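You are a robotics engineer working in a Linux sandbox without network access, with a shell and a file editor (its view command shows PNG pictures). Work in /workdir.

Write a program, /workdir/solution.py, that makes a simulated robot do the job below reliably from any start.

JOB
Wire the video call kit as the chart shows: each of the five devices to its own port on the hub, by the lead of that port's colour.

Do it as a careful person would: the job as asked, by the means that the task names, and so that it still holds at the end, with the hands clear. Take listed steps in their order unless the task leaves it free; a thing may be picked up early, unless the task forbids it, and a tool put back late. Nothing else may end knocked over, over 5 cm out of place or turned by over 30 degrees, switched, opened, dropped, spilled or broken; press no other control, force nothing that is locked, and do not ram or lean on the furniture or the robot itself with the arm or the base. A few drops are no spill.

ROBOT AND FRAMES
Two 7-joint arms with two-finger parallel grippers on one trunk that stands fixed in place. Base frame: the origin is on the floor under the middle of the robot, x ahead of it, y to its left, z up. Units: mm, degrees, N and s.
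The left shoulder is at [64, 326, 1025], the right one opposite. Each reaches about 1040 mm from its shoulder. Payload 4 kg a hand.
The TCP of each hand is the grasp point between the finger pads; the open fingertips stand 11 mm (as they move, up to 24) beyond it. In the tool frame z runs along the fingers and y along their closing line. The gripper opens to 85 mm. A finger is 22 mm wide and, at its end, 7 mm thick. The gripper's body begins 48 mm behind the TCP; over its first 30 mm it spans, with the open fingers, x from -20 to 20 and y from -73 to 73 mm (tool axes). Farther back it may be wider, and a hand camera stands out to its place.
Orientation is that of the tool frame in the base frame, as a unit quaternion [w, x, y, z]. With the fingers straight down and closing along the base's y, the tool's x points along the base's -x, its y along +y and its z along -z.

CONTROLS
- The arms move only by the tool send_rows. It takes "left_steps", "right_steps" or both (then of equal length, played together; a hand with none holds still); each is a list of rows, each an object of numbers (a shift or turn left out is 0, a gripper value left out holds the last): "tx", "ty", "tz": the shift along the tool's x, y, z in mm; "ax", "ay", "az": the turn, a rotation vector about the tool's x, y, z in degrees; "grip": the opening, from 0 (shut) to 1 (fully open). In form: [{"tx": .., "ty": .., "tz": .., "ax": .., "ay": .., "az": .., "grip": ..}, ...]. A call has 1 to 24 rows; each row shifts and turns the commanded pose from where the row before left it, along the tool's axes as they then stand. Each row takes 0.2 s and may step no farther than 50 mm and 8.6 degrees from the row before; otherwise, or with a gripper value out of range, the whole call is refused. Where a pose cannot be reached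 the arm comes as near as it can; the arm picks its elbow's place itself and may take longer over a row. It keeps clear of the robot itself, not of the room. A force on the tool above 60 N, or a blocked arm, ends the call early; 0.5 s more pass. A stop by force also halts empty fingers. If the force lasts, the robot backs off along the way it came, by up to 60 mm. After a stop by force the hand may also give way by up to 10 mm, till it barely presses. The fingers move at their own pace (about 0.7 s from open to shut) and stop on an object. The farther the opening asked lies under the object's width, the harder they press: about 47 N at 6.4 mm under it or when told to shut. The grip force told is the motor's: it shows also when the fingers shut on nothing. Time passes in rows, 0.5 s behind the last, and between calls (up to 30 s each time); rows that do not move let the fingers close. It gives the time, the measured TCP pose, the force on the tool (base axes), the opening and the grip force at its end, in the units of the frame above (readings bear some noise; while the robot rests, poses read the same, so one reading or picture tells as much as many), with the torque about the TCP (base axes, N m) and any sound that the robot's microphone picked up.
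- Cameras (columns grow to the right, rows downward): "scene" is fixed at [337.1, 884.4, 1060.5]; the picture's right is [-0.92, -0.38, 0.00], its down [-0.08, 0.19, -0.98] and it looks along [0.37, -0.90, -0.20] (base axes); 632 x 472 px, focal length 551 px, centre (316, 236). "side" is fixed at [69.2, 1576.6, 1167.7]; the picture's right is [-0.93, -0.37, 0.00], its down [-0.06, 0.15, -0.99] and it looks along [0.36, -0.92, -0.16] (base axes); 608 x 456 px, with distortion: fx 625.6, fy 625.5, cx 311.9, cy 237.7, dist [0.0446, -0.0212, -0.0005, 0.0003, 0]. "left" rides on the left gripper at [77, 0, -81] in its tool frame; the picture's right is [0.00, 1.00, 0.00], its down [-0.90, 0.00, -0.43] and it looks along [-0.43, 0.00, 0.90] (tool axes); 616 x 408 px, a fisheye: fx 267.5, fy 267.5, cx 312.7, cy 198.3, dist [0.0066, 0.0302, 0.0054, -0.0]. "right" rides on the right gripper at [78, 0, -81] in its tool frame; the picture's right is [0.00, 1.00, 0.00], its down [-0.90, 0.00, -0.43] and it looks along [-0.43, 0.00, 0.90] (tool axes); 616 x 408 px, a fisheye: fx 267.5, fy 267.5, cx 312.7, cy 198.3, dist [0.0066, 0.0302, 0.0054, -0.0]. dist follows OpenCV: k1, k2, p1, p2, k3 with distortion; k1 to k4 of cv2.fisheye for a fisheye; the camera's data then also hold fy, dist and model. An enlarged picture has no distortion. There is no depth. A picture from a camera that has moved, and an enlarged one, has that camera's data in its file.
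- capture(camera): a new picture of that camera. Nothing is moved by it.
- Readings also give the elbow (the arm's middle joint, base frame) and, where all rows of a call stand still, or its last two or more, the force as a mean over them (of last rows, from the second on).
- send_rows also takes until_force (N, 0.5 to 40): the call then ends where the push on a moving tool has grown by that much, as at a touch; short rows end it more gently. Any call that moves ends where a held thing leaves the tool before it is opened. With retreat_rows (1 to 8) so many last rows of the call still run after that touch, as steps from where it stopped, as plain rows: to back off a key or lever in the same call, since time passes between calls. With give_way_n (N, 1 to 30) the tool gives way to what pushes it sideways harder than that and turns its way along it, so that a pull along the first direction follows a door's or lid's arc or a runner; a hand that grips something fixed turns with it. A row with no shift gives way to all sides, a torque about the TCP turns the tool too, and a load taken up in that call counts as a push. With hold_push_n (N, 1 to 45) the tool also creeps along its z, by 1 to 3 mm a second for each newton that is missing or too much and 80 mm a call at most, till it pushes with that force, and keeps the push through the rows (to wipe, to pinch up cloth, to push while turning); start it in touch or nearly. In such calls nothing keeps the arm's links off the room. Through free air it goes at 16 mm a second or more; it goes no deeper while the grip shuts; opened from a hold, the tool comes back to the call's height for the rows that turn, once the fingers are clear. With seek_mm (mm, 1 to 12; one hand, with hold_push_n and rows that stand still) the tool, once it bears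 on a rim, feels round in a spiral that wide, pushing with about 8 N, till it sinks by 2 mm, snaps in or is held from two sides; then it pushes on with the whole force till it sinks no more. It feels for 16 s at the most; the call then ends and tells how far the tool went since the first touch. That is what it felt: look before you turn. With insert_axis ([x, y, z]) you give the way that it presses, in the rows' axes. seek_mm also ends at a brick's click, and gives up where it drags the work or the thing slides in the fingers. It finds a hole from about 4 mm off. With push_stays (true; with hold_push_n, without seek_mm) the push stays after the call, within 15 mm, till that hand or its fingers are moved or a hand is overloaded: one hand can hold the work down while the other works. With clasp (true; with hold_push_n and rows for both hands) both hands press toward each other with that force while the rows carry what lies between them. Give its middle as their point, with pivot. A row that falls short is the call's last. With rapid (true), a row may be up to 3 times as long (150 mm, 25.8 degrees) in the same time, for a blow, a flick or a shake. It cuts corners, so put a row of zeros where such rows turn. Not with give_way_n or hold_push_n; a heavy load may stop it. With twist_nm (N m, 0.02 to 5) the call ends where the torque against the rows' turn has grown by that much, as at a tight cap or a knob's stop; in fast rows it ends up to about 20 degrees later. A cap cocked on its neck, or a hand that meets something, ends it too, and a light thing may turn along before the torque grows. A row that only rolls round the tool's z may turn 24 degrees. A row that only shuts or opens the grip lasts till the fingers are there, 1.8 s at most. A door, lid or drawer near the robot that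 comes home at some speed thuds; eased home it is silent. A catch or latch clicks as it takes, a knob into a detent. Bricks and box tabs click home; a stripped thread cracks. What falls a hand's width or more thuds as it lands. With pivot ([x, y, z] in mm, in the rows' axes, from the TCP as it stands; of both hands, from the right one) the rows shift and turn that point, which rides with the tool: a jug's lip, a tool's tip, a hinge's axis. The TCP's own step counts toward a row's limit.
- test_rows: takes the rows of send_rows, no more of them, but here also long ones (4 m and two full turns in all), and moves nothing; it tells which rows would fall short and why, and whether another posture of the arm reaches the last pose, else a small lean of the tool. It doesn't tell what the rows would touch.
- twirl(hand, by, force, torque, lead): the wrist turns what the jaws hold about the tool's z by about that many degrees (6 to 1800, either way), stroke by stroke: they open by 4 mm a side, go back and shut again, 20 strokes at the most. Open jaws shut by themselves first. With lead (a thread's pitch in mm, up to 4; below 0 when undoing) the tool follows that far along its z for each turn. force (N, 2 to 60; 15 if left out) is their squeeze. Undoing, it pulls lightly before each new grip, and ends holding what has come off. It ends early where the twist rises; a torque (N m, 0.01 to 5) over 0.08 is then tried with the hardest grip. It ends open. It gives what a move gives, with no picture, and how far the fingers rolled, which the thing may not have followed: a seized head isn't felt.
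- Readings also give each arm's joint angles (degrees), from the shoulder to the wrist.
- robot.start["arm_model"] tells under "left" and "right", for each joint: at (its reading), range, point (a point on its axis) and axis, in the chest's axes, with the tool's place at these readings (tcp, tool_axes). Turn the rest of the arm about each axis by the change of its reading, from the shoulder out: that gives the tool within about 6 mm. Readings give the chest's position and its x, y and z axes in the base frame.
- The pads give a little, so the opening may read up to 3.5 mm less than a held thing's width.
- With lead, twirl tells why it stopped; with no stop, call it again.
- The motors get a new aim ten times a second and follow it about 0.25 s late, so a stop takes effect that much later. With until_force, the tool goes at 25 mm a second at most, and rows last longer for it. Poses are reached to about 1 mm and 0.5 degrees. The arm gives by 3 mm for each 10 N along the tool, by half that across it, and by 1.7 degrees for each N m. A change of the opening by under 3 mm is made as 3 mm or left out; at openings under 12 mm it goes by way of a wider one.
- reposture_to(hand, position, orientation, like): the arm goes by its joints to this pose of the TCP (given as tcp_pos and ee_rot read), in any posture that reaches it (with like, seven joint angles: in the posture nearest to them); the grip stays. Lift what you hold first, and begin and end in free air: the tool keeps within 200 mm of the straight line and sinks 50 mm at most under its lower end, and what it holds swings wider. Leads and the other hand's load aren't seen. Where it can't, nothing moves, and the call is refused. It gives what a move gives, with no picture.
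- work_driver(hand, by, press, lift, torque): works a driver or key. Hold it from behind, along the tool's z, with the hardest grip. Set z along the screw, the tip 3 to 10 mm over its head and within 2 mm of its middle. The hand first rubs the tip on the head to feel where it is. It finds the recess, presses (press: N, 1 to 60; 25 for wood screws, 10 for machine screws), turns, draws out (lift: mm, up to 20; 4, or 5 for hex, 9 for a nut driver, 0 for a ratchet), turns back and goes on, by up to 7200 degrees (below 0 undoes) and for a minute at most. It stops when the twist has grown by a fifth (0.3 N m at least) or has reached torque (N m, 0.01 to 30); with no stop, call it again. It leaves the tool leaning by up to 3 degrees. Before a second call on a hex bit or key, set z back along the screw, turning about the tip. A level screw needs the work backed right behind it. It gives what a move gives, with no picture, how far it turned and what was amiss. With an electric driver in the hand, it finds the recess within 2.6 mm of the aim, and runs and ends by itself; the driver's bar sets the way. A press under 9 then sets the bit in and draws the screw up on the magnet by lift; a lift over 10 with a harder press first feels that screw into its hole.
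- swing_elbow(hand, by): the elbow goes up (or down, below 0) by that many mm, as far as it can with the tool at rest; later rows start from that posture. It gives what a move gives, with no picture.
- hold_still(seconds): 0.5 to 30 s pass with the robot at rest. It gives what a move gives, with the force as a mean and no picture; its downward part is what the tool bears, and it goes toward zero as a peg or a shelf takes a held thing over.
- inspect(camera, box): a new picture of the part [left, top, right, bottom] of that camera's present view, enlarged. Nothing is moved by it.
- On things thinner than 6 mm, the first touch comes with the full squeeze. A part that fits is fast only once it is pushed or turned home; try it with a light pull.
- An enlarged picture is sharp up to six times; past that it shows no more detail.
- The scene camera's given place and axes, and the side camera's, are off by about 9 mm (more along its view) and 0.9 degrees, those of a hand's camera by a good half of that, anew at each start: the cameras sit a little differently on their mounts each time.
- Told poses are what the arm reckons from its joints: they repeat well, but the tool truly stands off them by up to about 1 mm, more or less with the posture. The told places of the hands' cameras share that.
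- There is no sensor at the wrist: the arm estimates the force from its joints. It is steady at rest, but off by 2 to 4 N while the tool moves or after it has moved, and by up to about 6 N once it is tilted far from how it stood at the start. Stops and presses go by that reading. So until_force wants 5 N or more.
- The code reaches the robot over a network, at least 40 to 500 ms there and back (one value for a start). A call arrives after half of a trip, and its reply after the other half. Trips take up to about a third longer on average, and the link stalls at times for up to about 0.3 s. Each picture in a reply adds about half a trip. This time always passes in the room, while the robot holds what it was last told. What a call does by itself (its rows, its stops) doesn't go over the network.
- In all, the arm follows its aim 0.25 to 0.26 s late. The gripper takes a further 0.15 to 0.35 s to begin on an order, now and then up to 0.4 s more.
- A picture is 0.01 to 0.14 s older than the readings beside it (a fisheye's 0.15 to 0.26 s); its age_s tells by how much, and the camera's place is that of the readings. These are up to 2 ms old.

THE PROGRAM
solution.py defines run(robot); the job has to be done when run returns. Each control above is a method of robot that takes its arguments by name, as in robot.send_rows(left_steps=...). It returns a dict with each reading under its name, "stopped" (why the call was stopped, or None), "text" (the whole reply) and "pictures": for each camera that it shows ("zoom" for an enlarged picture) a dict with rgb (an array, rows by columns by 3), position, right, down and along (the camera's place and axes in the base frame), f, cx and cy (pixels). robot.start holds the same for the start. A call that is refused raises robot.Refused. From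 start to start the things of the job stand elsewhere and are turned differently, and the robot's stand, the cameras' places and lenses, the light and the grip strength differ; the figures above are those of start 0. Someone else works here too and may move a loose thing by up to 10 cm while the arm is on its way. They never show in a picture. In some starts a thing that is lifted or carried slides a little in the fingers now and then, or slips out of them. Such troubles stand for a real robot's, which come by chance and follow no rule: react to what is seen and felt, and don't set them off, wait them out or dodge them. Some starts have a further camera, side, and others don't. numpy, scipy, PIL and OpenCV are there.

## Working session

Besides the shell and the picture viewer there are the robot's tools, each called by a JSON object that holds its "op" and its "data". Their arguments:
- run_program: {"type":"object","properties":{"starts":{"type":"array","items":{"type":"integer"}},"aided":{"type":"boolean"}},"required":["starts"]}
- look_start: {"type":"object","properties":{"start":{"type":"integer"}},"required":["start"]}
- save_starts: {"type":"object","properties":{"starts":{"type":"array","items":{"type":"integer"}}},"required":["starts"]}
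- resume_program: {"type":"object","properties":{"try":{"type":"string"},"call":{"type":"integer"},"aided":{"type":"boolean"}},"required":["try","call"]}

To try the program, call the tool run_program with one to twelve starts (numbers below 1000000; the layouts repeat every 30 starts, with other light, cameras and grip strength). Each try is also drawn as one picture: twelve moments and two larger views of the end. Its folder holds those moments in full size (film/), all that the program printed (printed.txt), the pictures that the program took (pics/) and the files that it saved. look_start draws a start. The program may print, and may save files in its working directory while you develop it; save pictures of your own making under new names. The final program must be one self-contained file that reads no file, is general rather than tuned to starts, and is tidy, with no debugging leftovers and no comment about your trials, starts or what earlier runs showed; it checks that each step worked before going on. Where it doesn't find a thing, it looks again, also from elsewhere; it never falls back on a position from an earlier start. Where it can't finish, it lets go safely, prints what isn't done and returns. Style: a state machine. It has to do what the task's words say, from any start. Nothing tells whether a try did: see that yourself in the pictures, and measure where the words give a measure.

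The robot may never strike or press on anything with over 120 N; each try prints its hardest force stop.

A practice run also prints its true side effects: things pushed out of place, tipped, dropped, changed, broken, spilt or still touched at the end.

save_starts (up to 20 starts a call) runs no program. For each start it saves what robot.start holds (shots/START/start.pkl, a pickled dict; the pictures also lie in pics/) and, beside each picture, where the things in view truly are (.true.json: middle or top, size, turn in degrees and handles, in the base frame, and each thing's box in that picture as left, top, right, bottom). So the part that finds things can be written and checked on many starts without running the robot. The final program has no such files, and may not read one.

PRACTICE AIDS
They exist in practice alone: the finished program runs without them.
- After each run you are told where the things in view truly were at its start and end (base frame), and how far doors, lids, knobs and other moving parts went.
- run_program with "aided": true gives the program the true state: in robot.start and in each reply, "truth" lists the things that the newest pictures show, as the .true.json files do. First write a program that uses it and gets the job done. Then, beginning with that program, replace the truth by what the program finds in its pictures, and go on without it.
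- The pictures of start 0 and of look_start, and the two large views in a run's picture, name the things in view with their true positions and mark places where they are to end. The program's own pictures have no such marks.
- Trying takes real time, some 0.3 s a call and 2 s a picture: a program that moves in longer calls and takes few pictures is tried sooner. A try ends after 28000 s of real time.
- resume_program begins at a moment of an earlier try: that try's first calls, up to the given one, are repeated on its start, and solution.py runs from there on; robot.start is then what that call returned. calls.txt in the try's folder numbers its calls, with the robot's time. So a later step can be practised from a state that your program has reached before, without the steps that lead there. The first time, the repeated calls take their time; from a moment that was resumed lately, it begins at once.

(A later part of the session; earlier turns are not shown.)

{"op": "run_program", "data": {"starts": [760,761,762,763,764,765,766,767,768,769]}}

```text
start 760: the program ran to its end; ended at 1470 s after 574 calls; force stops 0; side effects: none; picture: runs/049_start760/film.png
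truly, at the start (base frame, mm): blue lead middle [641.0, 278.0, 742.0]; blue plug middle [633.0, 415.0, 745.0], turned -6.0 degrees; blue plug middle [677.0, 410.0, 745.0], turned -6.0 degrees; yellow lead middle [529.0, -207.0, 743.0]; yellow plug middle [508.0, -102.0, 747.0], turned -1.0 degrees; yellow plug middle [552.0, -103.0, 747.0], turned -1.0 degrees; green lead middle [604.0, 61.0, 743.0]; green plug middle [549.0, 167.0, 747.0], turned 17.0 degrees; green plug middle [591.0, 180.0, 747.0], turned 17.0 degrees; red lead middle [612.0, 403.0, 743.0]; red plug middle [594.0, 503.0, 746.0], turned 32.0 degrees; red plug middle [632.0, 526.0, 746.0], turned 32.0 degrees; white lead middle [652.0, -35.0, 743.0]; white plug middle [641.0, 119.0, 746.0], turned 7.0 degrees; white plug middle [685.0, 124.0, 746.0], turned 7.0 degrees
truly, at the end (base frame, mm): blue lead middle [603.0, 351.0, 761.0]; blue plug middle [689.0, 204.0, 782.0], turned -91.0 degrees; blue plug middle [690.0, 500.0, 782.0], turned -90.0 degrees; yellow lead middle [590.0, 306.0, 772.0]; yellow plug middle [692.0, 368.0, 782.0], turned -90.0 degrees; yellow plug middle [692.0, 248.0, 782.0], turned -90.0 degrees; green lead middle [631.0, 32.0, 769.0]; green plug middle [691.0, 159.0, 782.0], turned -89.0 degrees; green plug middle [691.0, -40.0, 782.0], turned -90.0 degrees; red lead middle [592.0, -25.0, 762.0]; red plug middle [692.0, 72.0, 782.0], turned -90.0 degrees; red plug middle [692.0, -158.0, 781.0], turned -91.0 degrees; white lead middle [576.0, -82.0, 756.0]; white plug middle [689.0, 115.0, 782.0], turned -90.0 degrees; white plug middle [689.0, -285.0, 782.0], turned -90.0 degrees

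start 761: the program ran to its end; ended at 1724 s after 722 calls; force stops 0; side effects: none; picture: runs/049_start761/film.png
truly, at the start (base frame, mm): blue lead middle [626.0, 162.0, 742.0]; blue plug middle [621.0, 302.0, 745.0], turned -24.0 degrees; blue plug middle [662.0, 285.0, 745.0], turned -24.0 degrees; yellow lead middle [531.0, -218.0, 743.0]; yellow plug middle [508.0, -113.0, 747.0], turned 0.0 degrees; yellow plug middle [552.0, -113.0, 747.0], turned 0.0 degrees; green lead middle [591.0, 13.0, 743.0]; green plug middle [552.0, 124.0, 747.0], turned 15.0 degrees; green plug middle [595.0, 135.0, 747.0], turned 15.0 degrees; red lead middle [597.0, 368.0, 743.0]; red plug middle [572.0, 475.0, 746.0], turned 25.0 degrees; red plug middle [611.0, 494.0, 746.0], turned 25.0 degrees; white lead middle [645.0, -127.0, 742.0]; white plug middle [627.0, 32.0, 746.0], turned -2.0 degrees; white plug middle [671.0, 31.0, 746.0], turned -2.0 degrees
truly, at the end (base frame, mm): blue lead middle [605.0, 304.0, 761.0]; blue plug middle [689.0, 154.0, 782.0], turned -91.0 degrees; blue plug middle [689.0, 450.0, 782.0], turned -89.0 degrees; yellow lead middle [604.0, 258.0, 763.0]; yellow plug middle [691.0, 197.0, 782.0], turned -89.0 degrees; yellow plug middle [692.0, 317.0, 782.0], turned -90.0 degrees; green lead middle [586.0, 14.0, 761.0]; green plug middle [691.0, 109.0, 782.0], turned -90.0 degrees; green plug middle [691.0, -90.0, 782.0], turned -90.0 degrees; red lead middle [587.0, -81.0, 761.0]; red plug middle [692.0, 22.0, 782.0], turned -90.0 degrees; red plug middle [692.0, -208.0, 782.0], turned -90.0 degrees; white lead middle [603.0, -135.0, 758.0]; white plug middle [689.0, -335.0, 782.0], turned -90.0 degrees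; white plug middle [689.0, 66.0, 782.0], turned -89.0 degrees

start 762: the program ran to its end; ended at 2217 s after 780 calls; force stops 0; side effects: none; picture: runs/049_start762/film.png
truly, at the start (base frame, mm): blue lead middle [639.0, 277.0, 742.0]; blue plug middle [639.0, 417.0, 745.0], turned -18.0 degrees; blue plug middle [681.0, 403.0, 745.0], turned -19.0 degrees; yellow lead middle [535.0, -149.0, 743.0]; yellow plug middle [543.0, -42.0, 747.0], turned -16.0 degrees; yellow plug middle [585.0, -54.0, 747.0], turned -16.0 degrees; green lead middle [572.0, 71.0, 743.0]; green plug middle [556.0, 190.0, 747.0], turned -2.0 degrees; green plug middle [600.0, 188.0, 747.0], turned -5.0 degrees; red lead middle [643.0, 473.0, 743.0]; red plug middle [647.0, 565.0, 746.0], turned 29.0 degrees; red plug middle [685.0, 586.0, 746.0], turned 28.0 degrees; white lead middle [641.0, -53.0, 742.0]; white plug middle [611.0, 103.0, 746.0], turned 2.0 degrees; white plug middle [653.0, 106.0, 746.0], turned 4.0 degrees
truly, at the end (base frame, mm): blue lead middle [602.0, 404.0, 762.0]; blue plug middle [689.0, 254.0, 782.0], turned -91.0 degrees; blue plug middle [690.0, 550.0, 782.0], turned -90.0 degrees; yellow lead middle [593.0, 358.0, 759.0]; yellow plug middle [691.0, 417.0, 782.0], turned -89.0 degrees; yellow plug middle [692.0, 298.0, 782.0], turned -90.0 degrees; green lead middle [606.0, 64.0, 777.0]; green plug middle [691.0, 209.0, 782.0], turned -88.0 degrees; green plug middle [690.0, 9.0, 782.0], turned -88.0 degrees; red lead middle [592.0, 26.0, 780.0]; red plug middle [692.0, 122.0, 782.0], turned -90.0 degrees; red plug middle [692.0, -108.0, 782.0], turned -90.0 degrees; white lead middle [584.0, -38.0, 778.0];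 white plug middle [689.0, 165.0, 782.0], turned -90.0 degrees; white plug middle [689.0, -235.0, 782.0], turned 90.0 degrees

start 763: the program ran to its end; ended at 1348 s after 580 calls; force stops 0; side effects: none; picture: runs/049_start763/film.png
truly, at the start (base frame, mm): blue lead middle [616.0, 243.0, 742.0]; blue plug middle [623.0, 384.0, 745.0], turned -25.0 degrees; blue plug middle [663.0, 365.0, 745.0], turned -25.0 degrees; yellow lead middle [521.0, -201.0, 743.0]; yellow plug middle [526.0, -94.0, 747.0], turned -15.0 degrees; yellow plug middle [568.0, -105.0, 747.0], turned -15.0 degrees; green lead middle [526.0, 54.0, 743.0]; green plug middle [532.0, 174.0, 747.0], turned -13.0 degrees; green plug middle [574.0, 164.0, 747.0], turned -13.0 degrees; red lead middle [631.0, 444.0, 743.0]; red plug middle [648.0, 542.0, 746.0], turned 14.0 degrees; red plug middle [690.0, 552.0, 746.0], turned 14.0 degrees; white lead middle [628.0, -44.0, 742.0]; white plug middle [644.0, 115.0, 746.0], turned -14.0 degrees; white plug middle [687.0, 105.0, 746.0], turned -14.0 degrees
truly, at the end (base frame, mm): blue lead middle [581.0, 295.0, 759.0]; blue plug middle [690.0, 450.0, 782.0], turned -90.0 degrees; blue plug middle [689.0, 154.0, 782.0], turned -90.0 degrees; yellow lead middle [603.0, 260.0, 763.0]; yellow plug middle [691.0, 198.0, 782.0], turned -91.0 degrees; yellow plug middle [692.0, 318.0, 782.0], turned -90.0 degrees; green lead middle [626.0, -2.0, 772.0]; green plug middle [691.0, 109.0, 782.0], turned -89.0 degrees; green plug middle [691.0, -90.0, 782.0], turned -91.0 degrees; red lead middle [590.0, -77.0, 761.0]; red plug middle [692.0, 22.0, 782.0], turned -90.0 degrees; red plug middle [692.0, -208.0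, 782.0], turned -90.0 degrees; white lead middle [582.0, -144.0, 755.0]; white plug middle [689.0, 65.0, 782.0], turned -88.0 degrees; white plug middle [689.0, -335.0, 782.0], turned -90.0 degrees

start 764: the program ran to its end; ended at 1244 s after 587 calls; force stops 0; side effects: none; picture: runs/049_start764/film.png
truly, at the start (base frame, mm): blue lead middle [642.0, 277.0, 742.0]; blue plug middle [634.0, 410.0, 745.0], turned 3.0 degrees; blue plug middle [678.0, 412.0, 745.0], turned 3.0 degrees; yellow lead middle [536.0, -233.0, 743.0]; yellow plug middle [514.0, -128.0, 747.0], turned 0.0 degrees; yellow plug middle [558.0, -129.0, 747.0], turned 0.0 degrees; green lead middle [606.0, -14.0, 743.0]; green plug middle [594.0, 84.0, 747.0], turned 26.0 degrees; green plug middle [634.0, 104.0, 747.0], turned 26.0 degrees; red lead middle [625.0, 207.0, 745.0]; red plug middle [634.0, 327.0, 746.0], turned -6.0 degrees; red plug middle [677.0, 323.0, 746.0], turned -6.0 degrees; white lead middle [672.0, -147.0, 742.0]; white plug middle [638.0, -2.0, 746.0], turned 23.0 degrees; white plug middle [678.0, 16.0, 746.0], turned 23.0 degrees
truly, at the end (base frame, mm): blue lead middle [601.0, 303.0, 761.0]; blue plug middle [689.0, 154.0, 782.0], turned -91.0 degrees; blue plug middle [690.0, 450.0, 782.0], turned -89.0 degrees; yellow lead middle [592.0, 259.0, 763.0]; yellow plug middle [692.0, 318.0, 782.0], turned -90.0 degrees; yellow plug middle [691.0, 198.0, 782.0], turned -90.0 degrees; green lead middle [593.0, 24.0, 761.0]; green plug middle [691.0, 109.0, 782.0], turned -90.0 degrees; green plug middle [691.0, -90.0, 782.0], turned -91.0 degrees; red lead middle [603.0, -93.0, 765.0]; red plug middle [692.0, -208.0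, 782.0], turned -90.0 degrees; red plug middle [692.0, 21.0, 782.0], turned -89.0 degrees; white lead middle [601.0, -139.0, 761.0]; white plug middle [689.0, -335.0, 782.0], turned -91.0 degrees; white plug middle [689.0, 66.0, 782.0], turned -90.0 degrees

start 765: the program ran to its end; ended at 2001 s after 698 calls; force stops 0; side effects: none; picture: runs/049_start765/film.png
truly, at the start (base frame, mm): blue lead middle [616.0, 347.0, 743.0]; blue plug middle [626.0, 487.0, 745.0], turned -23.0 degrees; blue plug middle [667.0, 470.0, 745.0], turned -23.0 degrees; yellow lead middle [492.0, -138.0, 742.0]; yellow plug middle [520.0, -35.0, 747.0], turned -27.0 degrees; yellow plug middle [559.0, -55.0, 747.0], turned -27.0 degrees; green lead middle [489.0, 111.0, 742.0]; green plug middle [519.0, 227.0, 747.0], turned -25.0 degrees; green plug middle [559.0, 209.0, 747.0], turned -25.0 degrees; red lead middle [656.0, 251.0, 743.0]; red plug middle [634.0, 374.0, 746.0], turned 0.0 degrees; red plug middle [678.0, 374.0, 746.0], turned 0.0 degrees; white lead middle [621.0, -50.0, 742.0]; white plug middle [618.0, 113.0, 746.0], turned -22.0 degrees; white plug middle [659.0, 97.0, 746.0], turned -22.0 degrees
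truly, at the end (base frame, mm): blue lead middle [590.0, 356.0, 782.0]; blue plug middle [690.0, 204.0, 782.0], turned 90.0 degrees; blue plug middle [690.0, 500.0, 781.0], turned -90.0 degrees; yellow lead middle [599.0, 309.0, 771.0]; yellow plug middle [691.0, 248.0, 782.0], turned -90.0 degrees; yellow plug middle [692.0, 368.0, 782.0], turned -90.0 degrees; green lead middle [627.0, 48.0, 773.0]; green plug middle [692.0, 159.0, 782.0], turned -90.0 degrees; green plug middle [691.0, -40.0, 782.0], turned -90.0 degrees; red lead middle [586.0, -51.0, 779.0]; red plug middle [692.0, 72.0, 782.0], turned -90.0 degrees; red plug middle [692.0, -158.0, 782.0], turned -90.0 degrees; white lead middle [631.0, -103.0, 762.0]; white plug middle [689.0, 115.0, 782.0], turned -90.0 degrees; white plug middle [689.0, -285.0, 782.0], turned -90.0 degrees

start 766: the program ran to its end; ended at 2299 s after 860 calls; force stops 0; side effects: none; picture: runs/049_start766/film.png
truly, at the start (base frame, mm): blue lead middle [631.0, 257.0, 742.0]; blue plug middle [623.0, 379.0, 745.0], turned -8.0 degrees; blue plug middle [667.0, 373.0, 745.0], turned -8.0 degrees; yellow lead middle [610.0, -242.0, 743.0]; yellow plug middle [585.0, -138.0, 747.0], turned 2.0 degrees; yellow plug middle [629.0, -137.0, 747.0], turned 2.0 degrees; green lead middle [601.0, 51.0, 743.0]; green plug middle [602.0, 160.0, 747.0], turned 6.0 degrees; green plug middle [646.0, 165.0, 747.0], turned 6.0 degrees; red lead middle [597.0, 371.0, 743.0]; red plug middle [601.0, 477.0, 746.0], turned 15.0 degrees; red plug middle [644.0, 488.0, 746.0], turned 15.0 degrees; white lead middle [668.0, -143.0, 743.0]; white plug middle [621.0, 3.0, 746.0], turned 22.0 degrees; white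 plug middle [662.0, 19.0, 746.0], turned 22.0 degrees
truly, at the end (base frame, mm): blue lead middle [587.0, 363.0, 765.0]; blue plug middle [689.0, 204.0, 782.0], turned -90.0 degrees; blue plug middle [689.0, 500.0, 782.0], turned 90.0 degrees; yellow lead middle [617.0, 330.0, 778.0]; yellow plug middle [691.0, 248.0, 782.0], turned -90.0 degrees; yellow plug middle [691.0, 368.0, 782.0], turned 90.0 degrees; green lead middle [590.0, 75.0, 762.0]; green plug middle [691.0, 160.0, 782.0], turned -90.0 degrees; green plug middle [691.0, -40.0, 782.0], turned -90.0 degrees; red lead middle [591.0, -27.0, 762.0]; red plug middle [692.0, 72.0, 782.0], turned -90.0 degrees; red plug middle [692.0, -158.0, 782.0], turned -90.0 degrees; white lead middle [594.0, -82.0, 765.0]; white plug middle [689.0, -285.0, 782.0], turned -91.0 degrees; white plug middle [689.0, 116.0, 782.0], turned 90.0 degrees

start 767: the program ran to its end; ended at 2264 s after 870 calls; force stops 0; side effects: none; picture: runs/049_start767/film.png
truly, at the start (base frame, mm): blue lead middle [647.0, 206.0, 742.0]; blue plug middle [621.0, 311.0, 745.0], turned 29.0 degrees; blue plug middle [660.0, 332.0, 745.0], turned 29.0 degrees; yellow lead middle [545.0, -211.0, 746.0]; yellow plug middle [514.0, -109.0, 747.0], turned 5.0 degrees; yellow plug middle [557.0, -104.0, 747.0], turned 3.0 degrees; green lead middle [580.0, -2.0, 743.0]; green plug middle [586.0, 106.0, 747.0], turned 4.0 degrees; green plug middle [630.0, 109.0, 747.0], turned 4.0 degrees; red lead middle [576.0, 302.0, 743.0]; red plug middle [549.0, 424.0, 746.0], turned 2.0 degrees; red plug middle [593.0, 426.0, 746.0], turned 2.0 degrees; white lead middle [578.0, -156.0, 742.0]; white plug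 middle [638.0, -8.0, 746.0], turned -30.0 degrees; white plug middle [676.0, -30.0, 746.0], turned -27.0 degrees
truly, at the end (base frame, mm): blue lead middle [636.0, 316.0, 761.0]; blue plug middle [689.0, 154.0, 782.0], turned -90.0 degrees; blue plug middle [690.0, 450.0, 782.0], turned -90.0 degrees; yellow lead middle [663.0, 225.0, 764.0]; yellow plug middle [692.0, 317.0, 782.0], turned 91.0 degrees; yellow plug middle [691.0, 198.0, 782.0], turned 90.0 degrees; green lead middle [588.0, 14.0, 759.0]; green plug middle [691.0, 109.0, 782.0], turned -89.0 degrees; green plug middle [691.0, -90.0, 782.0], turned -91.0 degrees; red lead middle [584.0, -93.0, 765.0]; red plug middle [692.0, 22.0, 782.0], turned -89.0 degrees; red plug middle [692.0, -208.0, 782.0], turned -90.0 degrees; white lead middle [598.0, -135.0, 762.0]; white plug middle [689.0, -335.0, 782.0], turned -91.0 degrees; white plug middle [689.0, 65.0, 782.0], turned -90.0 degrees

start 768: the program ran to its end; ended at 2305 s after 997 calls; force stops 0; side effects: none; picture: runs/049_start768/film.png
truly, at the start (base frame, mm): blue lead middle [668.0, 239.0, 742.0]; blue plug middle [624.0, 363.0, 745.0], turned 21.0 degrees; blue plug middle [665.0, 379.0, 745.0], turned 21.0 degrees; yellow lead middle [576.0, -205.0, 743.0]; yellow plug middle [547.0, -102.0, 747.0], turned 3.0 degrees; yellow plug middle [591.0, -99.0, 747.0], turned 3.0 degrees; green lead middle [488.0, 54.0, 742.0]; green plug middle [535.0, 164.0, 747.0], turned -33.0 degrees; green plug middle [571.0, 140.0, 747.0], turned -33.0 degrees; red lead middle [602.0, 393.0, 743.0]; red plug middle [615.0, 504.0, 746.0], turned 4.0 degrees; red plug middle [659.0, 507.0, 746.0], turned 4.0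 degrees; white lead middle [650.0, -118.0, 742.0]; white plug middle [638.0, 36.0, 746.0], turned 8.0 degrees; white plug middle [681.0, 42.0, 746.0], turned 8.0 degrees
truly, at the end (base frame, mm): blue lead middle [593.0, 319.0, 772.0]; blue plug middle [689.0, 450.0, 782.0], turned -89.0 degrees; blue plug middle [689.0, 154.0, 782.0], turned 90.0 degrees; yellow lead middle [592.0, 255.0, 763.0]; yellow plug middle [691.0, 318.0, 782.0], turned -90.0 degrees; yellow plug middle [691.0, 198.0, 782.0], turned -91.0 degrees; green lead middle [615.0, 4.0, 770.0]; green plug middle [691.0, 110.0, 782.0], turned -89.0 degrees; green plug middle [691.0, -90.0, 782.0], turned -90.0 degrees; red lead middle [589.0, -81.0, 760.0]; red plug middle [692.0, 22.0, 782.0], turned -90.0 degrees; red plug middle [692.0, -208.0, 782.0], turned -90.0 degrees; white lead middle [574.0, -142.0, 768.0]; white plug middle [689.0, -335.0, 782.0], turned 90.0 degrees; white plug middle [689.0, 66.0, 782.0], turned 90.0 degrees

start 769: the program ran to its end; ended at 1796 s after 629 calls; force stops 0; side effects: none; picture: runs/049_start769/film.png
truly, at the start (base frame, mm): blue lead middle [608.0, 394.0, 742.0]; blue plug middle [615.0, 531.0, 745.0], turned -12.0 degrees; blue plug middle [658.0, 522.0, 745.0], turned -12.0 degrees; yellow lead middle [589.0, -159.0, 743.0]; yellow plug middle [540.0, -64.0, 747.0], turned 15.0 degrees; yellow plug middle [583.0, -53.0, 747.0], turned 15.0 degrees; green lead middle [596.0, 69.0, 743.0]; green plug middle [551.0, 163.0, 747.0], turned 40.0 degrees; green plug middle [584.0, 191.0, 747.0], turned 40.0 degrees; red lead middle [492.0, 354.0, 741.0]; red plug middle [527.0, 474.0, 746.0], turned -27.0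 degrees; red plug middle [566.0, 454.0, 746.0], turned -27.0 degrees; white lead middle [636.0, -4.0, 742.0]; white plug middle [644.0, 159.0, 746.0], turned -28.0 degrees; white plug middle [683.0, 138.0, 746.0], turned -28.0 degrees
truly, at the end (base frame, mm): blue lead middle [601.0, 401.0, 765.0]; blue plug middle [689.0, 254.0, 782.0], turned -91.0 degrees; blue plug middle [690.0, 550.0, 782.0], turned -90.0 degrees; yellow lead middle [592.0, 357.0, 761.0]; yellow plug middle [692.0, 418.0, 782.0], turned -90.0 degrees; yellow plug middle [692.0, 298.0, 782.0], turned -90.0 degrees; green lead middle [589.0, 123.0, 761.0]; green plug middle [692.0, 209.0, 782.0], turned -90.0 degrees; green plug middle [691.0, 10.0, 782.0], turned -89.0 degrees; red lead middle [585.0, 7.0, 763.0]; red plug middle [692.0, 122.0, 782.0], turned -90.0 degrees; red plug middle [692.0, -108.0, 782.0], turned -91.0 degrees; white lead middle [591.0, -44.0, 752.0]; white plug middle [689.0, 166.0, 781.0], turned -90.0 degrees; white plug middle [689.0, -235.0, 782.0], turned -91.0 degrees
```

{"op": "run_program", "data": {"starts": [770,771,772,773,774,775,776,777,778,779]}}

```text
start 770: the program ran to its end; ended at 1478 s after 677 calls; force stops 0; side effects: none; picture: runs/050_start770/film.png
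truly, at the start (base frame, mm): blue lead middle [572.0, 140.0, 742.0]; blue plug middle [610.0, 272.0, 745.0], turned -25.0 degrees; blue plug middle [650.0, 253.0, 745.0], turned -25.0 degrees; yellow lead middle [560.0, -279.0, 743.0]; yellow plug middle [539.0, -174.0, 747.0], turned -3.0 degrees; yellow plug middle [584.0, -175.0, 747.0], turned 1.0 degrees; green lead middle [600.0, -62.0, 743.0]; green plug middle [565.0, 37.0, 747.0], turned 30.0 degrees; green plug middle [600.0, 62.0, 747.0], turned 29.0 degrees; red lead middle [588.0, 267.0, 743.0]; red plug middle [539.0, 377.0, 746.0], turned 19.0 degrees; red plug middle [580.0, 391.0, 746.0], turned 19.0 degrees; white lead middle [593.0, -265.0, 743.0]; white plug middle [637.0, -114.0, 746.0], turned -27.0 degrees; white plug middle [679.0, -128.0, 746.0], turned -25.0 degrees
truly, at the end (base frame, mm): blue lead middle [584.0, 257.0, 757.0]; blue plug middle [689.0, 104.0, 782.0], turned -90.0 degrees; blue plug middle [690.0, 400.0, 782.0], turned 90.0 degrees; yellow lead middle [603.0, 207.0, 763.0]; yellow plug middle [692.0, 148.0, 782.0], turned -90.0 degrees; yellow plug middle [692.0, 267.0, 782.0], turned -90.0 degrees; green lead middle [625.0, -51.0, 760.0]; green plug middle [691.0, 59.0, 782.0], turned -90.0 degrees; green plug middle [691.0, -140.0, 782.0], turned -90.0 degrees; red lead middle [641.0, -158.0, 776.0]; red plug middle [692.0, -29.0, 782.0], turned -89.0 degrees; red plug middle [692.0, -258.0, 782.0], turned -90.0 degrees; white lead middle [575.0, -181.0, 759.0]; white plug middle [689.0, 16.0, 782.0], turned -90.0 degrees; white plug middle [689.0, -385.0, 782.0], turned -91.0 degrees

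start 771: the program ran to its end; ended at 1418 s after 646 calls; force stops 0; side effects: none; picture: runs/050_start771/film.png
truly, at the start (base frame, mm): blue lead middle [622.0, 200.0, 742.0]; blue plug middle [641.0, 303.0, 745.0], turned 7.0 degrees; blue plug middle [685.0, 308.0, 745.0], turned 7.0 degrees; yellow lead middle [563.0, -289.0, 743.0]; yellow plug middle [537.0, -185.0, 747.0], turned 2.0 degrees; yellow plug middle [581.0, -184.0, 747.0], turned 2.0 degrees; green lead middle [610.0, -19.0, 743.0]; green plug middle [595.0, 96.0, 747.0], turned 4.0 degrees; green plug middle [639.0, 99.0, 747.0], turned 4.0 degrees; red lead middle [632.0, 375.0, 743.0]; red plug middle [621.0, 472.0, 746.0], turned 31.0 degrees; red plug middle [659.0, 495.0, 746.0], turned 31.0 degrees; white lead middle [647.0, -199.0, 742.0]; white plug middle [638.0, -40.0, 746.0], turned -5.0 degrees; white plug middle [682.0, -44.0, 746.0], turned -5.0 degrees
truly, at the end (base frame, mm): blue lead middle [615.0, 307.0, 763.0]; blue plug middle [689.0, 154.0, 781.0], turned -90.0 degrees; blue plug middle [690.0, 450.0, 782.0], turned 90.0 degrees; yellow lead middle [601.0, 259.0, 770.0]; yellow plug middle [691.0, 198.0, 782.0], turned -91.0 degrees; yellow plug middle [692.0, 318.0, 782.0], turned -90.0 degrees; green lead middle [598.0, 10.0, 765.0]; green plug middle [691.0, 109.0, 782.0], turned -89.0 degrees; green plug middle [691.0, -90.0, 782.0], turned -91.0 degrees; red lead middle [589.0, -85.0, 759.0]; red plug middle [692.0, 22.0, 782.0], turned -89.0 degrees; red plug middle [692.0, -208.0, 782.0], turned -91.0 degrees; white lead middle [609.0, -147.0, 763.0]; white plug middle [689.0, -335.0, 782.0], turned -90.0 degrees; white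 plug middle [689.0, 66.0, 782.0], turned 90.0 degrees

start 772: the program ran to its end; ended at 2035 s after 682 calls; force stops 0; side effects: none; picture: runs/050_start772/film.png
truly, at the start (base frame, mm): blue lead middle [663.0, 320.0, 742.0]; blue plug middle [626.0, 452.0, 746.0], turned 6.0 degrees; blue plug middle [670.0, 457.0, 745.0], turned 6.0 degrees; yellow lead middle [546.0, -228.0, 743.0]; yellow plug middle [545.0, -121.0, 747.0], turned -11.0 degrees; yellow plug middle [588.0, -130.0, 747.0], turned -11.0 degrees; green lead middle [571.0, 107.0, 743.0]; green plug middle [520.0, 215.0, 747.0], turned 14.0 degrees; green plug middle [563.0, 226.0, 747.0], turned 14.0 degrees; red lead middle [593.0, 473.0, 742.0]; red plug middle [632.0, 525.0, 746.0], turned 28.0 degrees; red plug middle [670.0, 546.0, 746.0], turned 28.0 degrees; white lead middle [671.0, -118.0, 742.0]; white plug middle [629.0, 24.0, 746.0], turned 27.0 degrees; white plug middle [668.0, 44.0, 746.0], turned 27.0 degrees
truly, at the end (base frame, mm): blue lead middle [602.0, 351.0, 763.0]; blue plug middle [689.0, 204.0, 782.0], turned -91.0 degrees; blue plug middle [690.0, 500.0, 782.0], turned -90.0 degrees; yellow lead middle [604.0, 309.0, 762.0]; yellow plug middle [692.0, 248.0, 782.0], turned -90.0 degrees; yellow plug middle [692.0, 368.0, 782.0], turned -90.0 degrees; green lead middle [633.0, 47.0, 771.0]; green plug middle [691.0, 159.0, 782.0], turned -89.0 degrees; green plug middle [691.0, -40.0, 782.0], turned -90.0 degrees; red lead middle [606.0, -10.0, 759.0]; red plug middle [692.0, 71.0, 782.0], turned -89.0 degrees; red plug middle [692.0, -158.0, 782.0], turned -90.0 degrees; white lead middle [579.0, -85.0, 758.0]; white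 plug middle [689.0, -285.0, 782.0], turned -90.0 degrees; white plug middle [689.0, 115.0, 782.0], turned 90.0 degrees

start 773: the program ran to its end; ended at 1643 s after 601 calls; force stops 0; side effects: none; picture: runs/050_start773/film.png
truly, at the start (base frame, mm): blue lead middle [600.0, 420.0, 742.0]; blue plug middle [648.0, 551.0, 745.0], turned -36.0 degrees; blue plug middle [684.0, 525.0, 746.0], turned -36.0 degrees; yellow lead middle [546.0, -145.0, 743.0]; yellow plug middle [509.0, -44.0, 747.0], turned 8.0 degrees; yellow plug middle [552.0, -38.0, 747.0], turned 8.0 degrees; green lead middle [646.0, 87.0, 743.0]; green plug middle [584.0, 189.0, 747.0], turned 21.0 degrees; green plug middle [625.0, 205.0, 747.0], turned 21.0 degrees; red lead middle [508.0, 364.0, 742.0]; red plug middle [546.0, 483.0, 746.0], turned -28.0 degrees; red plug middle [585.0, 463.0, 746.0], turned -28.0 degrees; white lead middle [676.0, -39.0, 743.0]; white plug middle [639.0, 104.0, 746.0], turned 28.0 degrees; white plug middle [678.0, 124.0, 746.0], turned 28.0 degrees
truly, at the end (base frame, mm): blue lead middle [601.0, 402.0, 766.0]; blue plug middle [690.0, 254.0, 782.0], turned -91.0 degrees; blue plug middle [690.0, 550.0, 782.0], turned -90.0 degrees; yellow lead middle [592.0, 359.0, 761.0]; yellow plug middle [692.0, 418.0, 782.0], turned -90.0 degrees; yellow plug middle [692.0, 298.0, 782.0], turned -90.0 degrees; green lead middle [640.0, 75.0, 761.0]; green plug middle [692.0, 209.0, 782.0], turned 90.0 degrees; green plug middle [691.0, 10.0, 782.0], turned -90.0 degrees; red lead middle [600.0, -17.0, 759.0]; red plug middle [692.0, 122.0, 782.0], turned -90.0 degrees; red plug middle [692.0, -108.0, 782.0], turned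 -90.0 degrees; white lead middle [603.0, -40.0, 774.0]; white plug middle [689.0, 165.0, 782.0], turned 90.0 degrees; white plug middle [689.0, -235.0, 782.0], turned 89.0 degrees

start 774: the program ran to its end; ended at 1301 s after 589 calls; force stops 0; side effects: none; picture: runs/050_start774/film.png
truly, at the start (base frame, mm): blue lead middle [641.0, 277.0, 742.0]; blue plug middle [631.0, 414.0, 745.0], turned -5.0 degrees; blue plug middle [675.0, 410.0, 745.0], turned -5.0 degrees; yellow lead middle [554.0, -232.0, 743.0]; yellow plug middle [515.0, -132.0, 747.0], turned 9.0 degrees; yellow plug middle [559.0, -125.0, 747.0], turned 9.0 degrees; green lead middle [572.0, 41.0, 743.0]; green plug middle [530.0, 148.0, 747.0], turned 19.0 degrees; green plug middle [572.0, 163.0, 747.0], turned 19.0 degrees; red lead middle [593.0, 357.0, 743.0]; red plug middle [569.0, 474.0, 746.0], turned 11.0 degrees; red plug middle [612.0, 483.0, 746.0], turned 11.0 degrees; white lead middle [619.0, -123.0, 742.0]; white plug middle [610.0, 37.0, 746.0], turned -5.0 degrees; white plug middle [654.0, 33.0, 746.0], turned -5.0 degrees
truly, at the end (base frame, mm): blue lead middle [601.0, 301.0, 764.0]; blue plug middle [689.0, 154.0, 782.0], turned -91.0 degrees; blue plug middle [690.0, 450.0, 781.0], turned -90.0 degrees; yellow lead middle [592.0, 257.0, 761.0]; yellow plug middle [692.0, 317.0, 782.0], turned -90.0 degrees; yellow plug middle [692.0, 198.0, 782.0], turned -90.0 degrees; green lead middle [623.0, 4.0, 767.0]; green plug middle [691.0, 109.0, 782.0], turned -90.0 degrees; green plug middle [691.0, -90.0, 782.0], turned -90.0 degrees; red lead middle [604.0, -92.0, 764.0]; red plug middle [692.0, -208.0, 782.0], turned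 -90.0 degrees; red plug middle [692.0, 22.0, 782.0], turned -90.0 degrees; white lead middle [604.0, -135.0, 757.0]; white plug middle [689.0, -335.0, 782.0], turned -90.0 degrees; white plug middle [689.0, 66.0, 782.0], turned -90.0 degrees

start 775: the program ran to its end; ended at 1257 s after 580 calls; force stops 0; side effects: none; picture: runs/050_start775/film.png
truly, at the start (base frame, mm): blue lead middle [635.0, 78.0, 742.0]; blue plug middle [607.0, 195.0, 745.0], turned 3.0 degrees; blue plug middle [651.0, 197.0, 745.0], turned 3.0 degrees; yellow lead middle [566.0, -315.0, 743.0]; yellow plug middle [526.0, -215.0, 747.0], turned 10.0 degrees; yellow plug middle [570.0, -208.0, 747.0], turned 10.0 degrees; green lead middle [564.0, -110.0, 743.0]; green plug middle [549.0, 2.0, 747.0], turned 1.0 degrees; green plug middle [593.0, 2.0, 747.0], turned 1.0 degrees; red lead middle [612.0, 237.0, 743.0]; red plug middle [636.0, 317.0, 746.0], turned 22.0 degrees; red plug middle [676.0, 333.0, 746.0], turned 22.0 degrees; white lead middle [638.0, -183.0, 742.0]; white plug middle [645.0, -21.0, 746.0], turned -19.0 degrees; white plug middle [686.0, -35.0, 746.0], turned -18.0 degrees
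truly, at the end (base frame, mm): blue lead middle [586.0, 201.0, 756.0]; blue plug middle [690.0, 349.0, 782.0], turned -90.0 degrees; blue plug middle [689.0, 54.0, 782.0], turned -90.0 degrees; yellow lead middle [620.0, 181.0, 811.0]; yellow plug middle [691.0, 98.0, 782.0], turned -92.0 degrees; yellow plug middle [692.0, 218.0, 782.0], turned -90.0 degrees; green lead middle [587.0, -89.0, 761.0]; green plug middle [691.0, 9.0, 782.0], turned -90.0 degrees; green plug middle [691.0, -190.0, 782.0], turned -91.0 degrees; red lead middle [589.0, -178.0, 765.0]; red plug middle [692.0, -78.0, 782.0], turned -90.0 degrees; red plug middle [692.0, -308.0, 781.0], turned -90.0 degrees; white lead middle [578.0, -228.0, 766.0]; white plug middle [689.0, -34.0, 782.0], turned -90.0 degrees; white plug middle [689.0, -435.0, 782.0], turned 89.0 degrees

start 776: the program ran to its end; ended at 1691 s after 616 calls; force stops 0; side effects: none; picture: runs/050_start776/film.png
truly, at the start (base frame, mm): blue lead middle [624.0, 218.0, 742.0]; blue plug middle [640.0, 356.0, 745.0], turned -23.0 degrees; blue plug middle [681.0, 340.0, 745.0], turned -23.0 degrees; yellow lead middle [543.0, -225.0, 743.0]; yellow plug middle [545.0, -118.0, 747.0], turned -13.0 degrees; yellow plug middle [588.0, -127.0, 747.0], turned -13.0 degrees; green lead middle [474.0, 93.0, 739.0]; green plug middle [525.0, 201.0, 747.0], turned -36.0 degrees; green plug middle [560.0, 175.0, 747.0], turned -36.0 degrees; red lead middle [492.0, 237.0, 741.0]; red plug middle [541.0, 352.0, 746.0], turned -34.0 degrees; red plug middle [578.0, 328.0, 746.0], turned -34.0 degrees; white lead middle [635.0, -87.0, 742.0]; white plug middle [607.0, 70.0, 746.0], turned 2.0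 degrees; white plug middle [651.0, 72.0, 746.0], turned 2.0 degrees
truly, at the end (base frame, mm): blue lead middle [604.0, 352.0, 761.0]; blue plug middle [690.0, 204.0, 782.0], turned -90.0 degrees; blue plug middle [690.0, 500.0, 782.0], turned -90.0 degrees; yellow lead middle [592.0, 308.0, 761.0]; yellow plug middle [692.0, 368.0, 782.0], turned -90.0 degrees; yellow plug middle [692.0, 248.0, 782.0], turned -90.0 degrees; green lead middle [630.0, 48.0, 771.0]; green plug middle [692.0, 159.0, 782.0], turned -90.0 degrees; green plug middle [691.0, -40.0, 782.0], turned -90.0 degrees; red lead middle [634.0, -45.0, 772.0]; red plug middle [692.0, 71.0, 782.0], turned -89.0 degrees; red plug middle [692.0, -158.0, 782.0], turned 89.0 degrees; white lead middle [608.0, -85.0, 756.0]; white plug middle [689.0, -285.0, 782.0], turned -90.0 degrees; white plug middle [689.0, 115.0, 781.0], turned -89.0 degrees

start 777: the program ran to its end; ended at 1707 s after 607 calls; force stops 0; side effects: none; picture: runs/050_start777/film.png
truly, at the start (base frame, mm): blue lead middle [580.0, 314.0, 742.0]; blue plug middle [643.0, 435.0, 746.0], turned -37.0 degrees; blue plug middle [679.0, 409.0, 745.0], turned -37.0 degrees; yellow lead middle [567.0, -134.0, 743.0]; yellow plug middle [516.0, -40.0, 747.0], turned 16.0 degrees; yellow plug middle [558.0, -28.0, 747.0], turned 16.0 degrees; green lead middle [567.0, 90.0, 743.0]; green plug middle [592.0, 205.0, 747.0], turned -18.0 degrees; green plug middle [634.0, 191.0, 747.0], turned -18.0 degrees; red lead middle [663.0, 523.0, 744.0]; red plug middle [646.0, 638.0, 746.0], turned 2.0 degrees; red plug middle [690.0, 640.0, 746.0], turned 2.0 degrees; white lead middle [623.0, -50.0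, 742.0]; white plug middle [615.0, 112.0, 746.0], turned -21.0 degrees; white plug middle [656.0, 96.0, 746.0], turned -21.0 degrees
truly, at the end (base frame, mm): blue lead middle [604.0, 402.0, 761.0]; blue plug middle [689.0, 254.0, 782.0], turned -91.0 degrees; blue plug middle [690.0, 550.0, 782.0], turned -90.0 degrees; yellow lead middle [601.0, 358.0, 763.0]; yellow plug middle [692.0, 298.0, 782.0], turned -90.0 degrees; yellow plug middle [692.0, 418.0, 782.0], turned -90.0 degrees; green lead middle [594.0, 93.0, 762.0]; green plug middle [691.0, 209.0, 782.0], turned -89.0 degrees; green plug middle [691.0, 9.0, 782.0], turned -90.0 degrees; red lead middle [587.0, 16.0, 763.0]; red plug middle [692.0, 122.0, 782.0], turned -89.0 degrees; red plug middle [692.0, -108.0, 782.0], turned -90.0 degrees; white lead middle [618.0, -16.0, 764.0]; white plug middle [689.0, 166.0, 781.0], turned -90.0 degrees; white plug middle [689.0, -235.0, 782.0], turned -90.0 degrees

start 778: the program ran to its end; ended at 1447 s after 648 calls; force stops 0; side effects: none; picture: runs/050_start778/film.png
truly, at the start (base frame, mm): blue lead middle [657.0, 214.0, 742.0]; blue plug middle [646.0, 350.0, 745.0], turned -5.0 degrees; blue plug middle [690.0, 347.0, 745.0], turned -5.0 degrees; yellow lead middle [545.0, -228.0, 743.0]; yellow plug middle [529.0, -122.0, 747.0], turned -3.0 degrees; yellow plug middle [573.0, -124.0, 747.0], turned -3.0 degrees; green lead middle [522.0, -11.0, 743.0]; green plug middle [548.0, 105.0, 747.0], turned -23.0 degrees; green plug middle [589.0, 88.0, 747.0], turned -23.0 degrees; red lead middle [545.0, 361.0, 743.0]; red plug middle [585.0, 479.0, 746.0], turned -29.0 degrees; red plug middle [623.0,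 458.0, 746.0], turned -29.0 degrees; white lead middle [621.0, -180.0, 742.0]; white plug middle [624.0, -17.0, 746.0], turned -25.0 degrees; white plug middle [664.0, -36.0, 746.0], turned -25.0 degrees
truly, at the end (base frame, mm): blue lead middle [583.0, 308.0, 771.0]; blue plug middle [690.0, 449.0, 782.0], turned -89.0 degrees; blue plug middle [689.0, 154.0, 782.0], turned 90.0 degrees; yellow lead middle [601.0, 260.0, 771.0]; yellow plug middle [692.0, 198.0, 782.0], turned -91.0 degrees; yellow plug middle [692.0, 318.0, 782.0], turned -90.0 degrees; green lead middle [587.0, 10.0, 761.0]; green plug middle [691.0, 109.0, 782.0], turned -89.0 degrees; green plug middle [691.0, -90.0, 782.0], turned -90.0 degrees; red lead middle [584.0, -92.0, 765.0]; red plug middle [692.0, 22.0, 782.0], turned -90.0 degrees; red plug middle [692.0, -208.0, 782.0], turned -90.0 degrees; white lead middle [583.0, -142.0, 754.0]; white plug middle [689.0, -335.0, 782.0], turned -90.0 degrees; white plug middle [689.0, 66.0, 781.0], turned 91.0 degrees

start 779: the program ran to its end; ended at 1899 s after 734 calls; force stops 0; side effects: none; picture: runs/050_start779/film.png
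truly, at the start (base frame, mm): blue lead middle [592.0, 278.0, 742.0]; blue plug middle [636.0, 408.0, 745.0], turned -28.0 degrees; blue plug middle [675.0, 388.0, 745.0], turned -28.0 degrees; yellow lead middle [528.0, -254.0, 743.0]; yellow plug middle [521.0, -147.0, 747.0], turned -9.0 degrees; yellow plug middle [565.0, -154.0, 747.0], turned -9.0 degrees; green lead middle [600.0, -29.0, 743.0]; green plug middle [566.0, 74.0, 747.0], turned 26.0 degrees; green plug middle [606.0, 93.0, 747.0], turned 26.0 degrees; red lead middle [662.0, 394.0, 746.0]; red plug middle [635.0, 509.0, 746.0], turned 14.0 degrees; red plug middle [678.0, 519.0, 746.0], turned 14.0 degrees; white lead middle [671.0, -237.0, 742.0]; white plug middle [636.0, -92.0, 746.0], turned 23.0 degrees; white plug middle [677.0, -75.0, 746.0], turned 23.0 degrees
truly, at the end (base frame, mm): blue lead middle [597.0, 302.0, 766.0]; blue plug middle [689.0, 154.0, 782.0], turned -91.0 degrees; blue plug middle [690.0, 450.0, 782.0], turned -89.0 degrees; yellow lead middle [601.0, 258.0, 771.0]; yellow plug middle [691.0, 198.0, 782.0], turned -91.0 degrees; yellow plug middle [692.0, 318.0, 782.0], turned -91.0 degrees; green lead middle [588.0, 20.0, 761.0]; green plug middle [692.0, 110.0, 782.0], turned -90.0 degrees; green plug middle [691.0, -90.0, 782.0], turned -90.0 degrees; red lead middle [585.0, -86.0, 762.0]; red plug middle [692.0, 22.0, 782.0], turned -89.0 degrees; red plug middle [692.0, -208.0, 782.0], turned -90.0 degrees; white lead middle [577.0, -124.0, 758.0]; white plug middle [689.0, 66.0, 782.0], turned -90.0 degrees; white plug middle [689.0, -335.0, 782.0], turned -90.0 degrees
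```

```bash
cd /workdir; md5sum solution.py runs/050_start779/solution.py runs/048_start750/solution.py; cat runs/04[89]_*/printed.txt runs/050_*/printed.txt | wc -c; sed -n 380,900p solution.py | grep -n "#" | head -40; grep -n "#" solution.py | sed -n '1,200p' | awk -F: '$1>900' | cut -c1-170
```

```text
6f5574a89b2bd353c3d22354b52c7daf  solution.py
6f5574a89b2bd353c3d22354b52c7daf  runs/050_start779/solution.py
6f5574a89b2bd353c3d22354b52c7daf  runs/048_start750/solution.py
0
77:    both = peak(np.minimum(*slopes))    # edges of the things behind don't line up at both fingers
103:        self.plug, self.wired = None, False    # the plug seen in it, and whether that snapped home
177:# ---------------------------------------------------------------- seeing the leads
179:# Each lead's log(red / green) and log(blue / green), less those of the table top.
482:# ---------------------------------------------------------------- grips and clear spots
485:BLOCKED = 30.0      # the cost from which on a grip is likely to catch another cord
486:ARCH = 195.0        # how far from the faces a wired cord bows out
939:            if len(pale):    # bare metal looks much like the white lead
1030:# ---------------------------------------------------------------- routes
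1031:# A route is a list of tool poses from a grip on. The way to the last one is felt, and ends in touch.
1123:# ---------------------------------------------------------------- choosing the next move
1126:TOPPLE = 52.0       # the roll from which a plug on its narrow side falls on its broad side
1210:    # ---- wiring
1254:    # ---- making a lead fit to be wired
1326:            else:    # the rest of the cord leads on, away from the wired plug
1341:                overhang = np.clip(kit.gap(spot) + min(length, 110) - 190, 0, None)    # should the plug swing out
1362:# ---------------------------------------------------------------- the job
1388:GIVE = 0.4       # by which the hand yields, unseen by its readings, at a light touch
1389:SEARCH = [(0, 0, 0), (0, 0, 0), (0, 2.5, 4), (0, -2.5, -4), (2, 0, -6), (-2, 0, 6)]   # left, up, roll
1399:        self.barred, self.tried = [], []    # what can't be taken in this scene; what was ever tried
1420:    # ---- getting about
1455:    # ---- the kit
1500:    # ---- choosing
1569:    # ---- taking a plug
1695:    # ---- plugging in
1811:    # ---- putting down
1834:        if len(free) == 2 and height > self.kit.cord(now.colour) - 50:    # the whole lead hangs from the hand
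```

View /workdir/runs/050_start775/film.png

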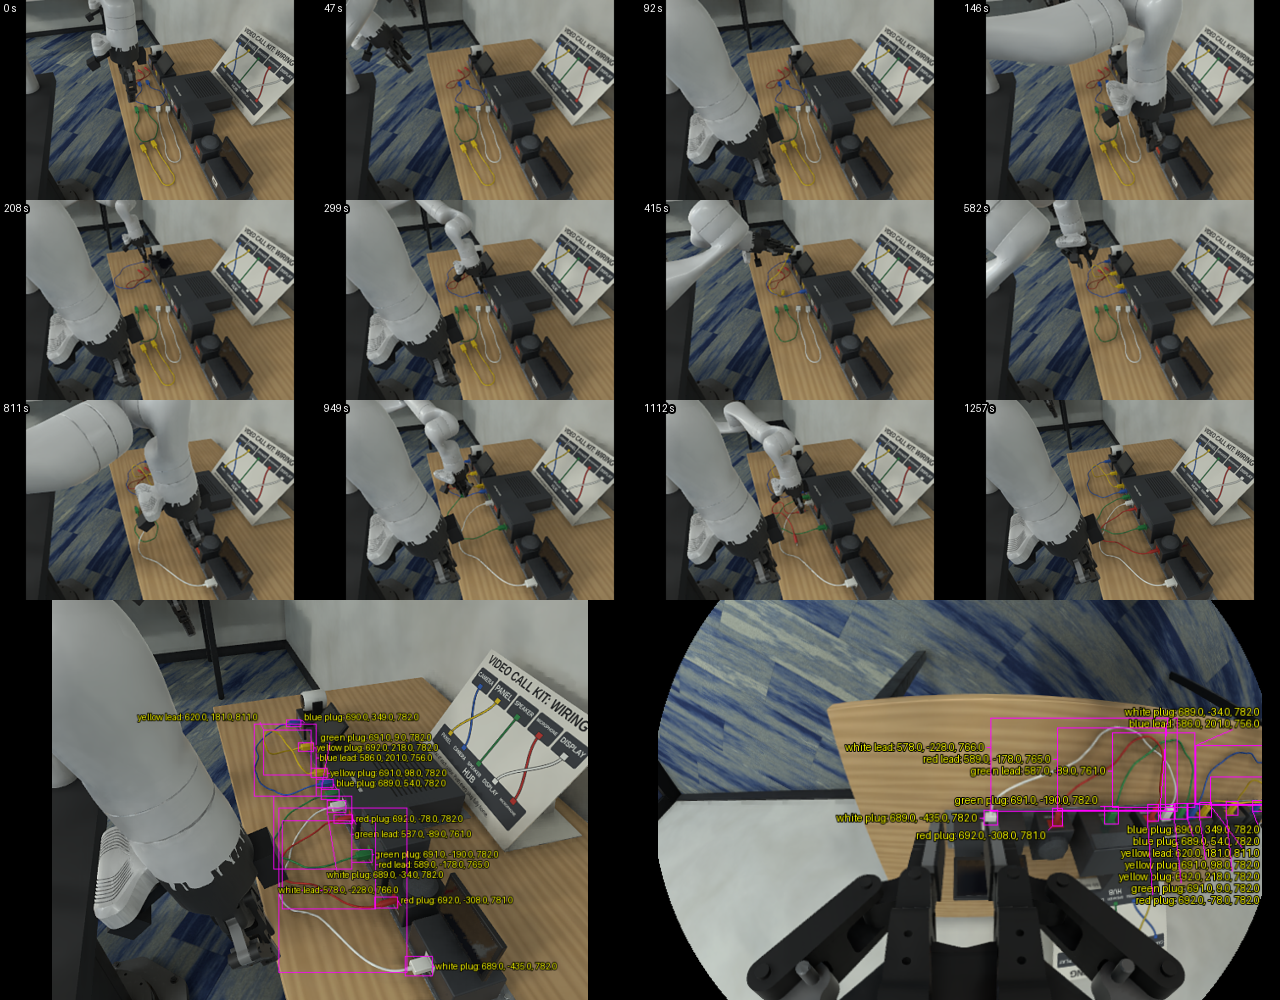

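View /workdir/runs/050_start779/film.png

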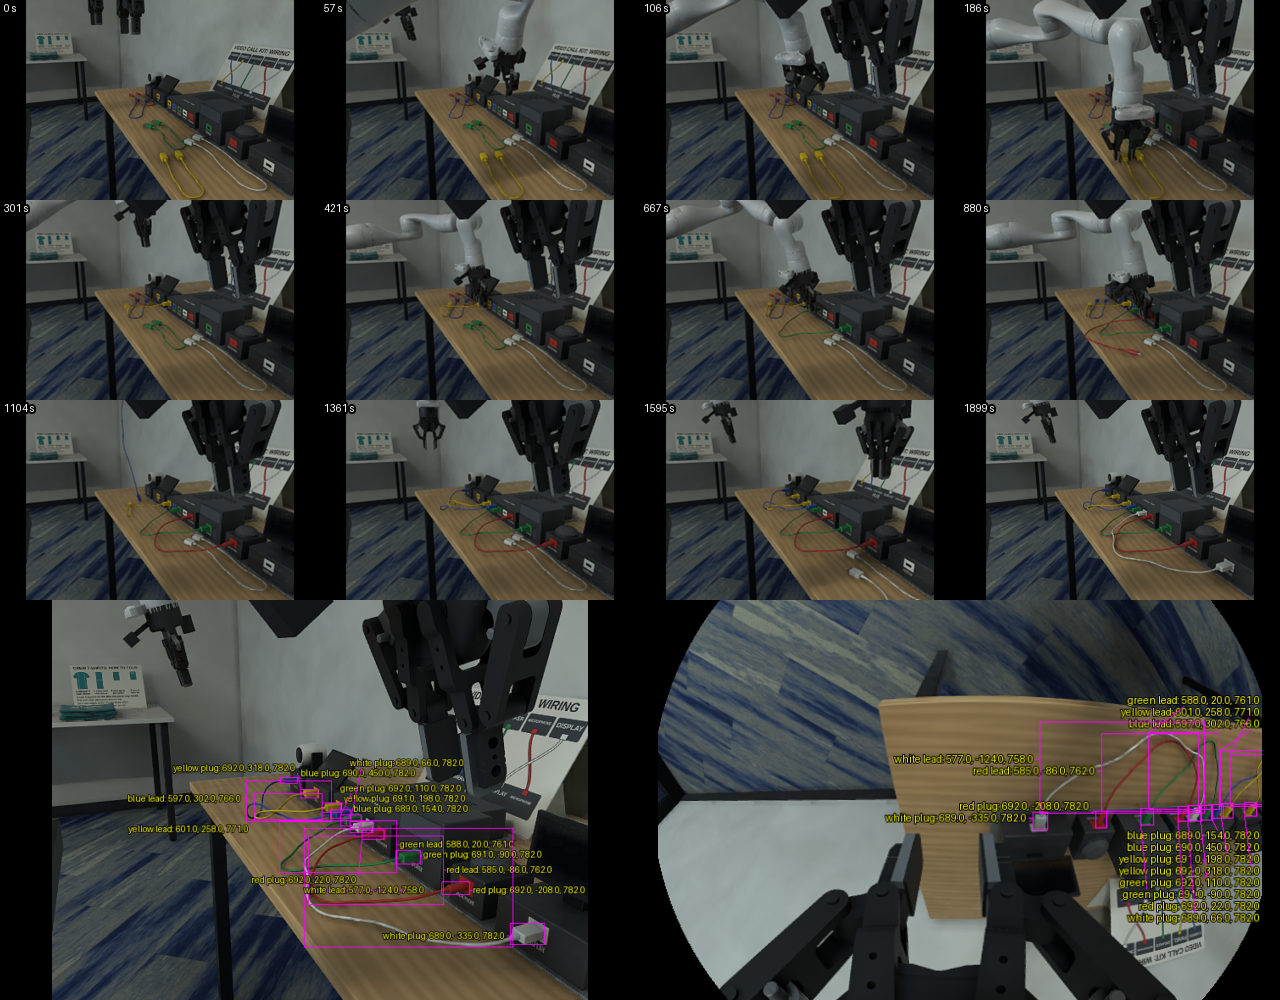

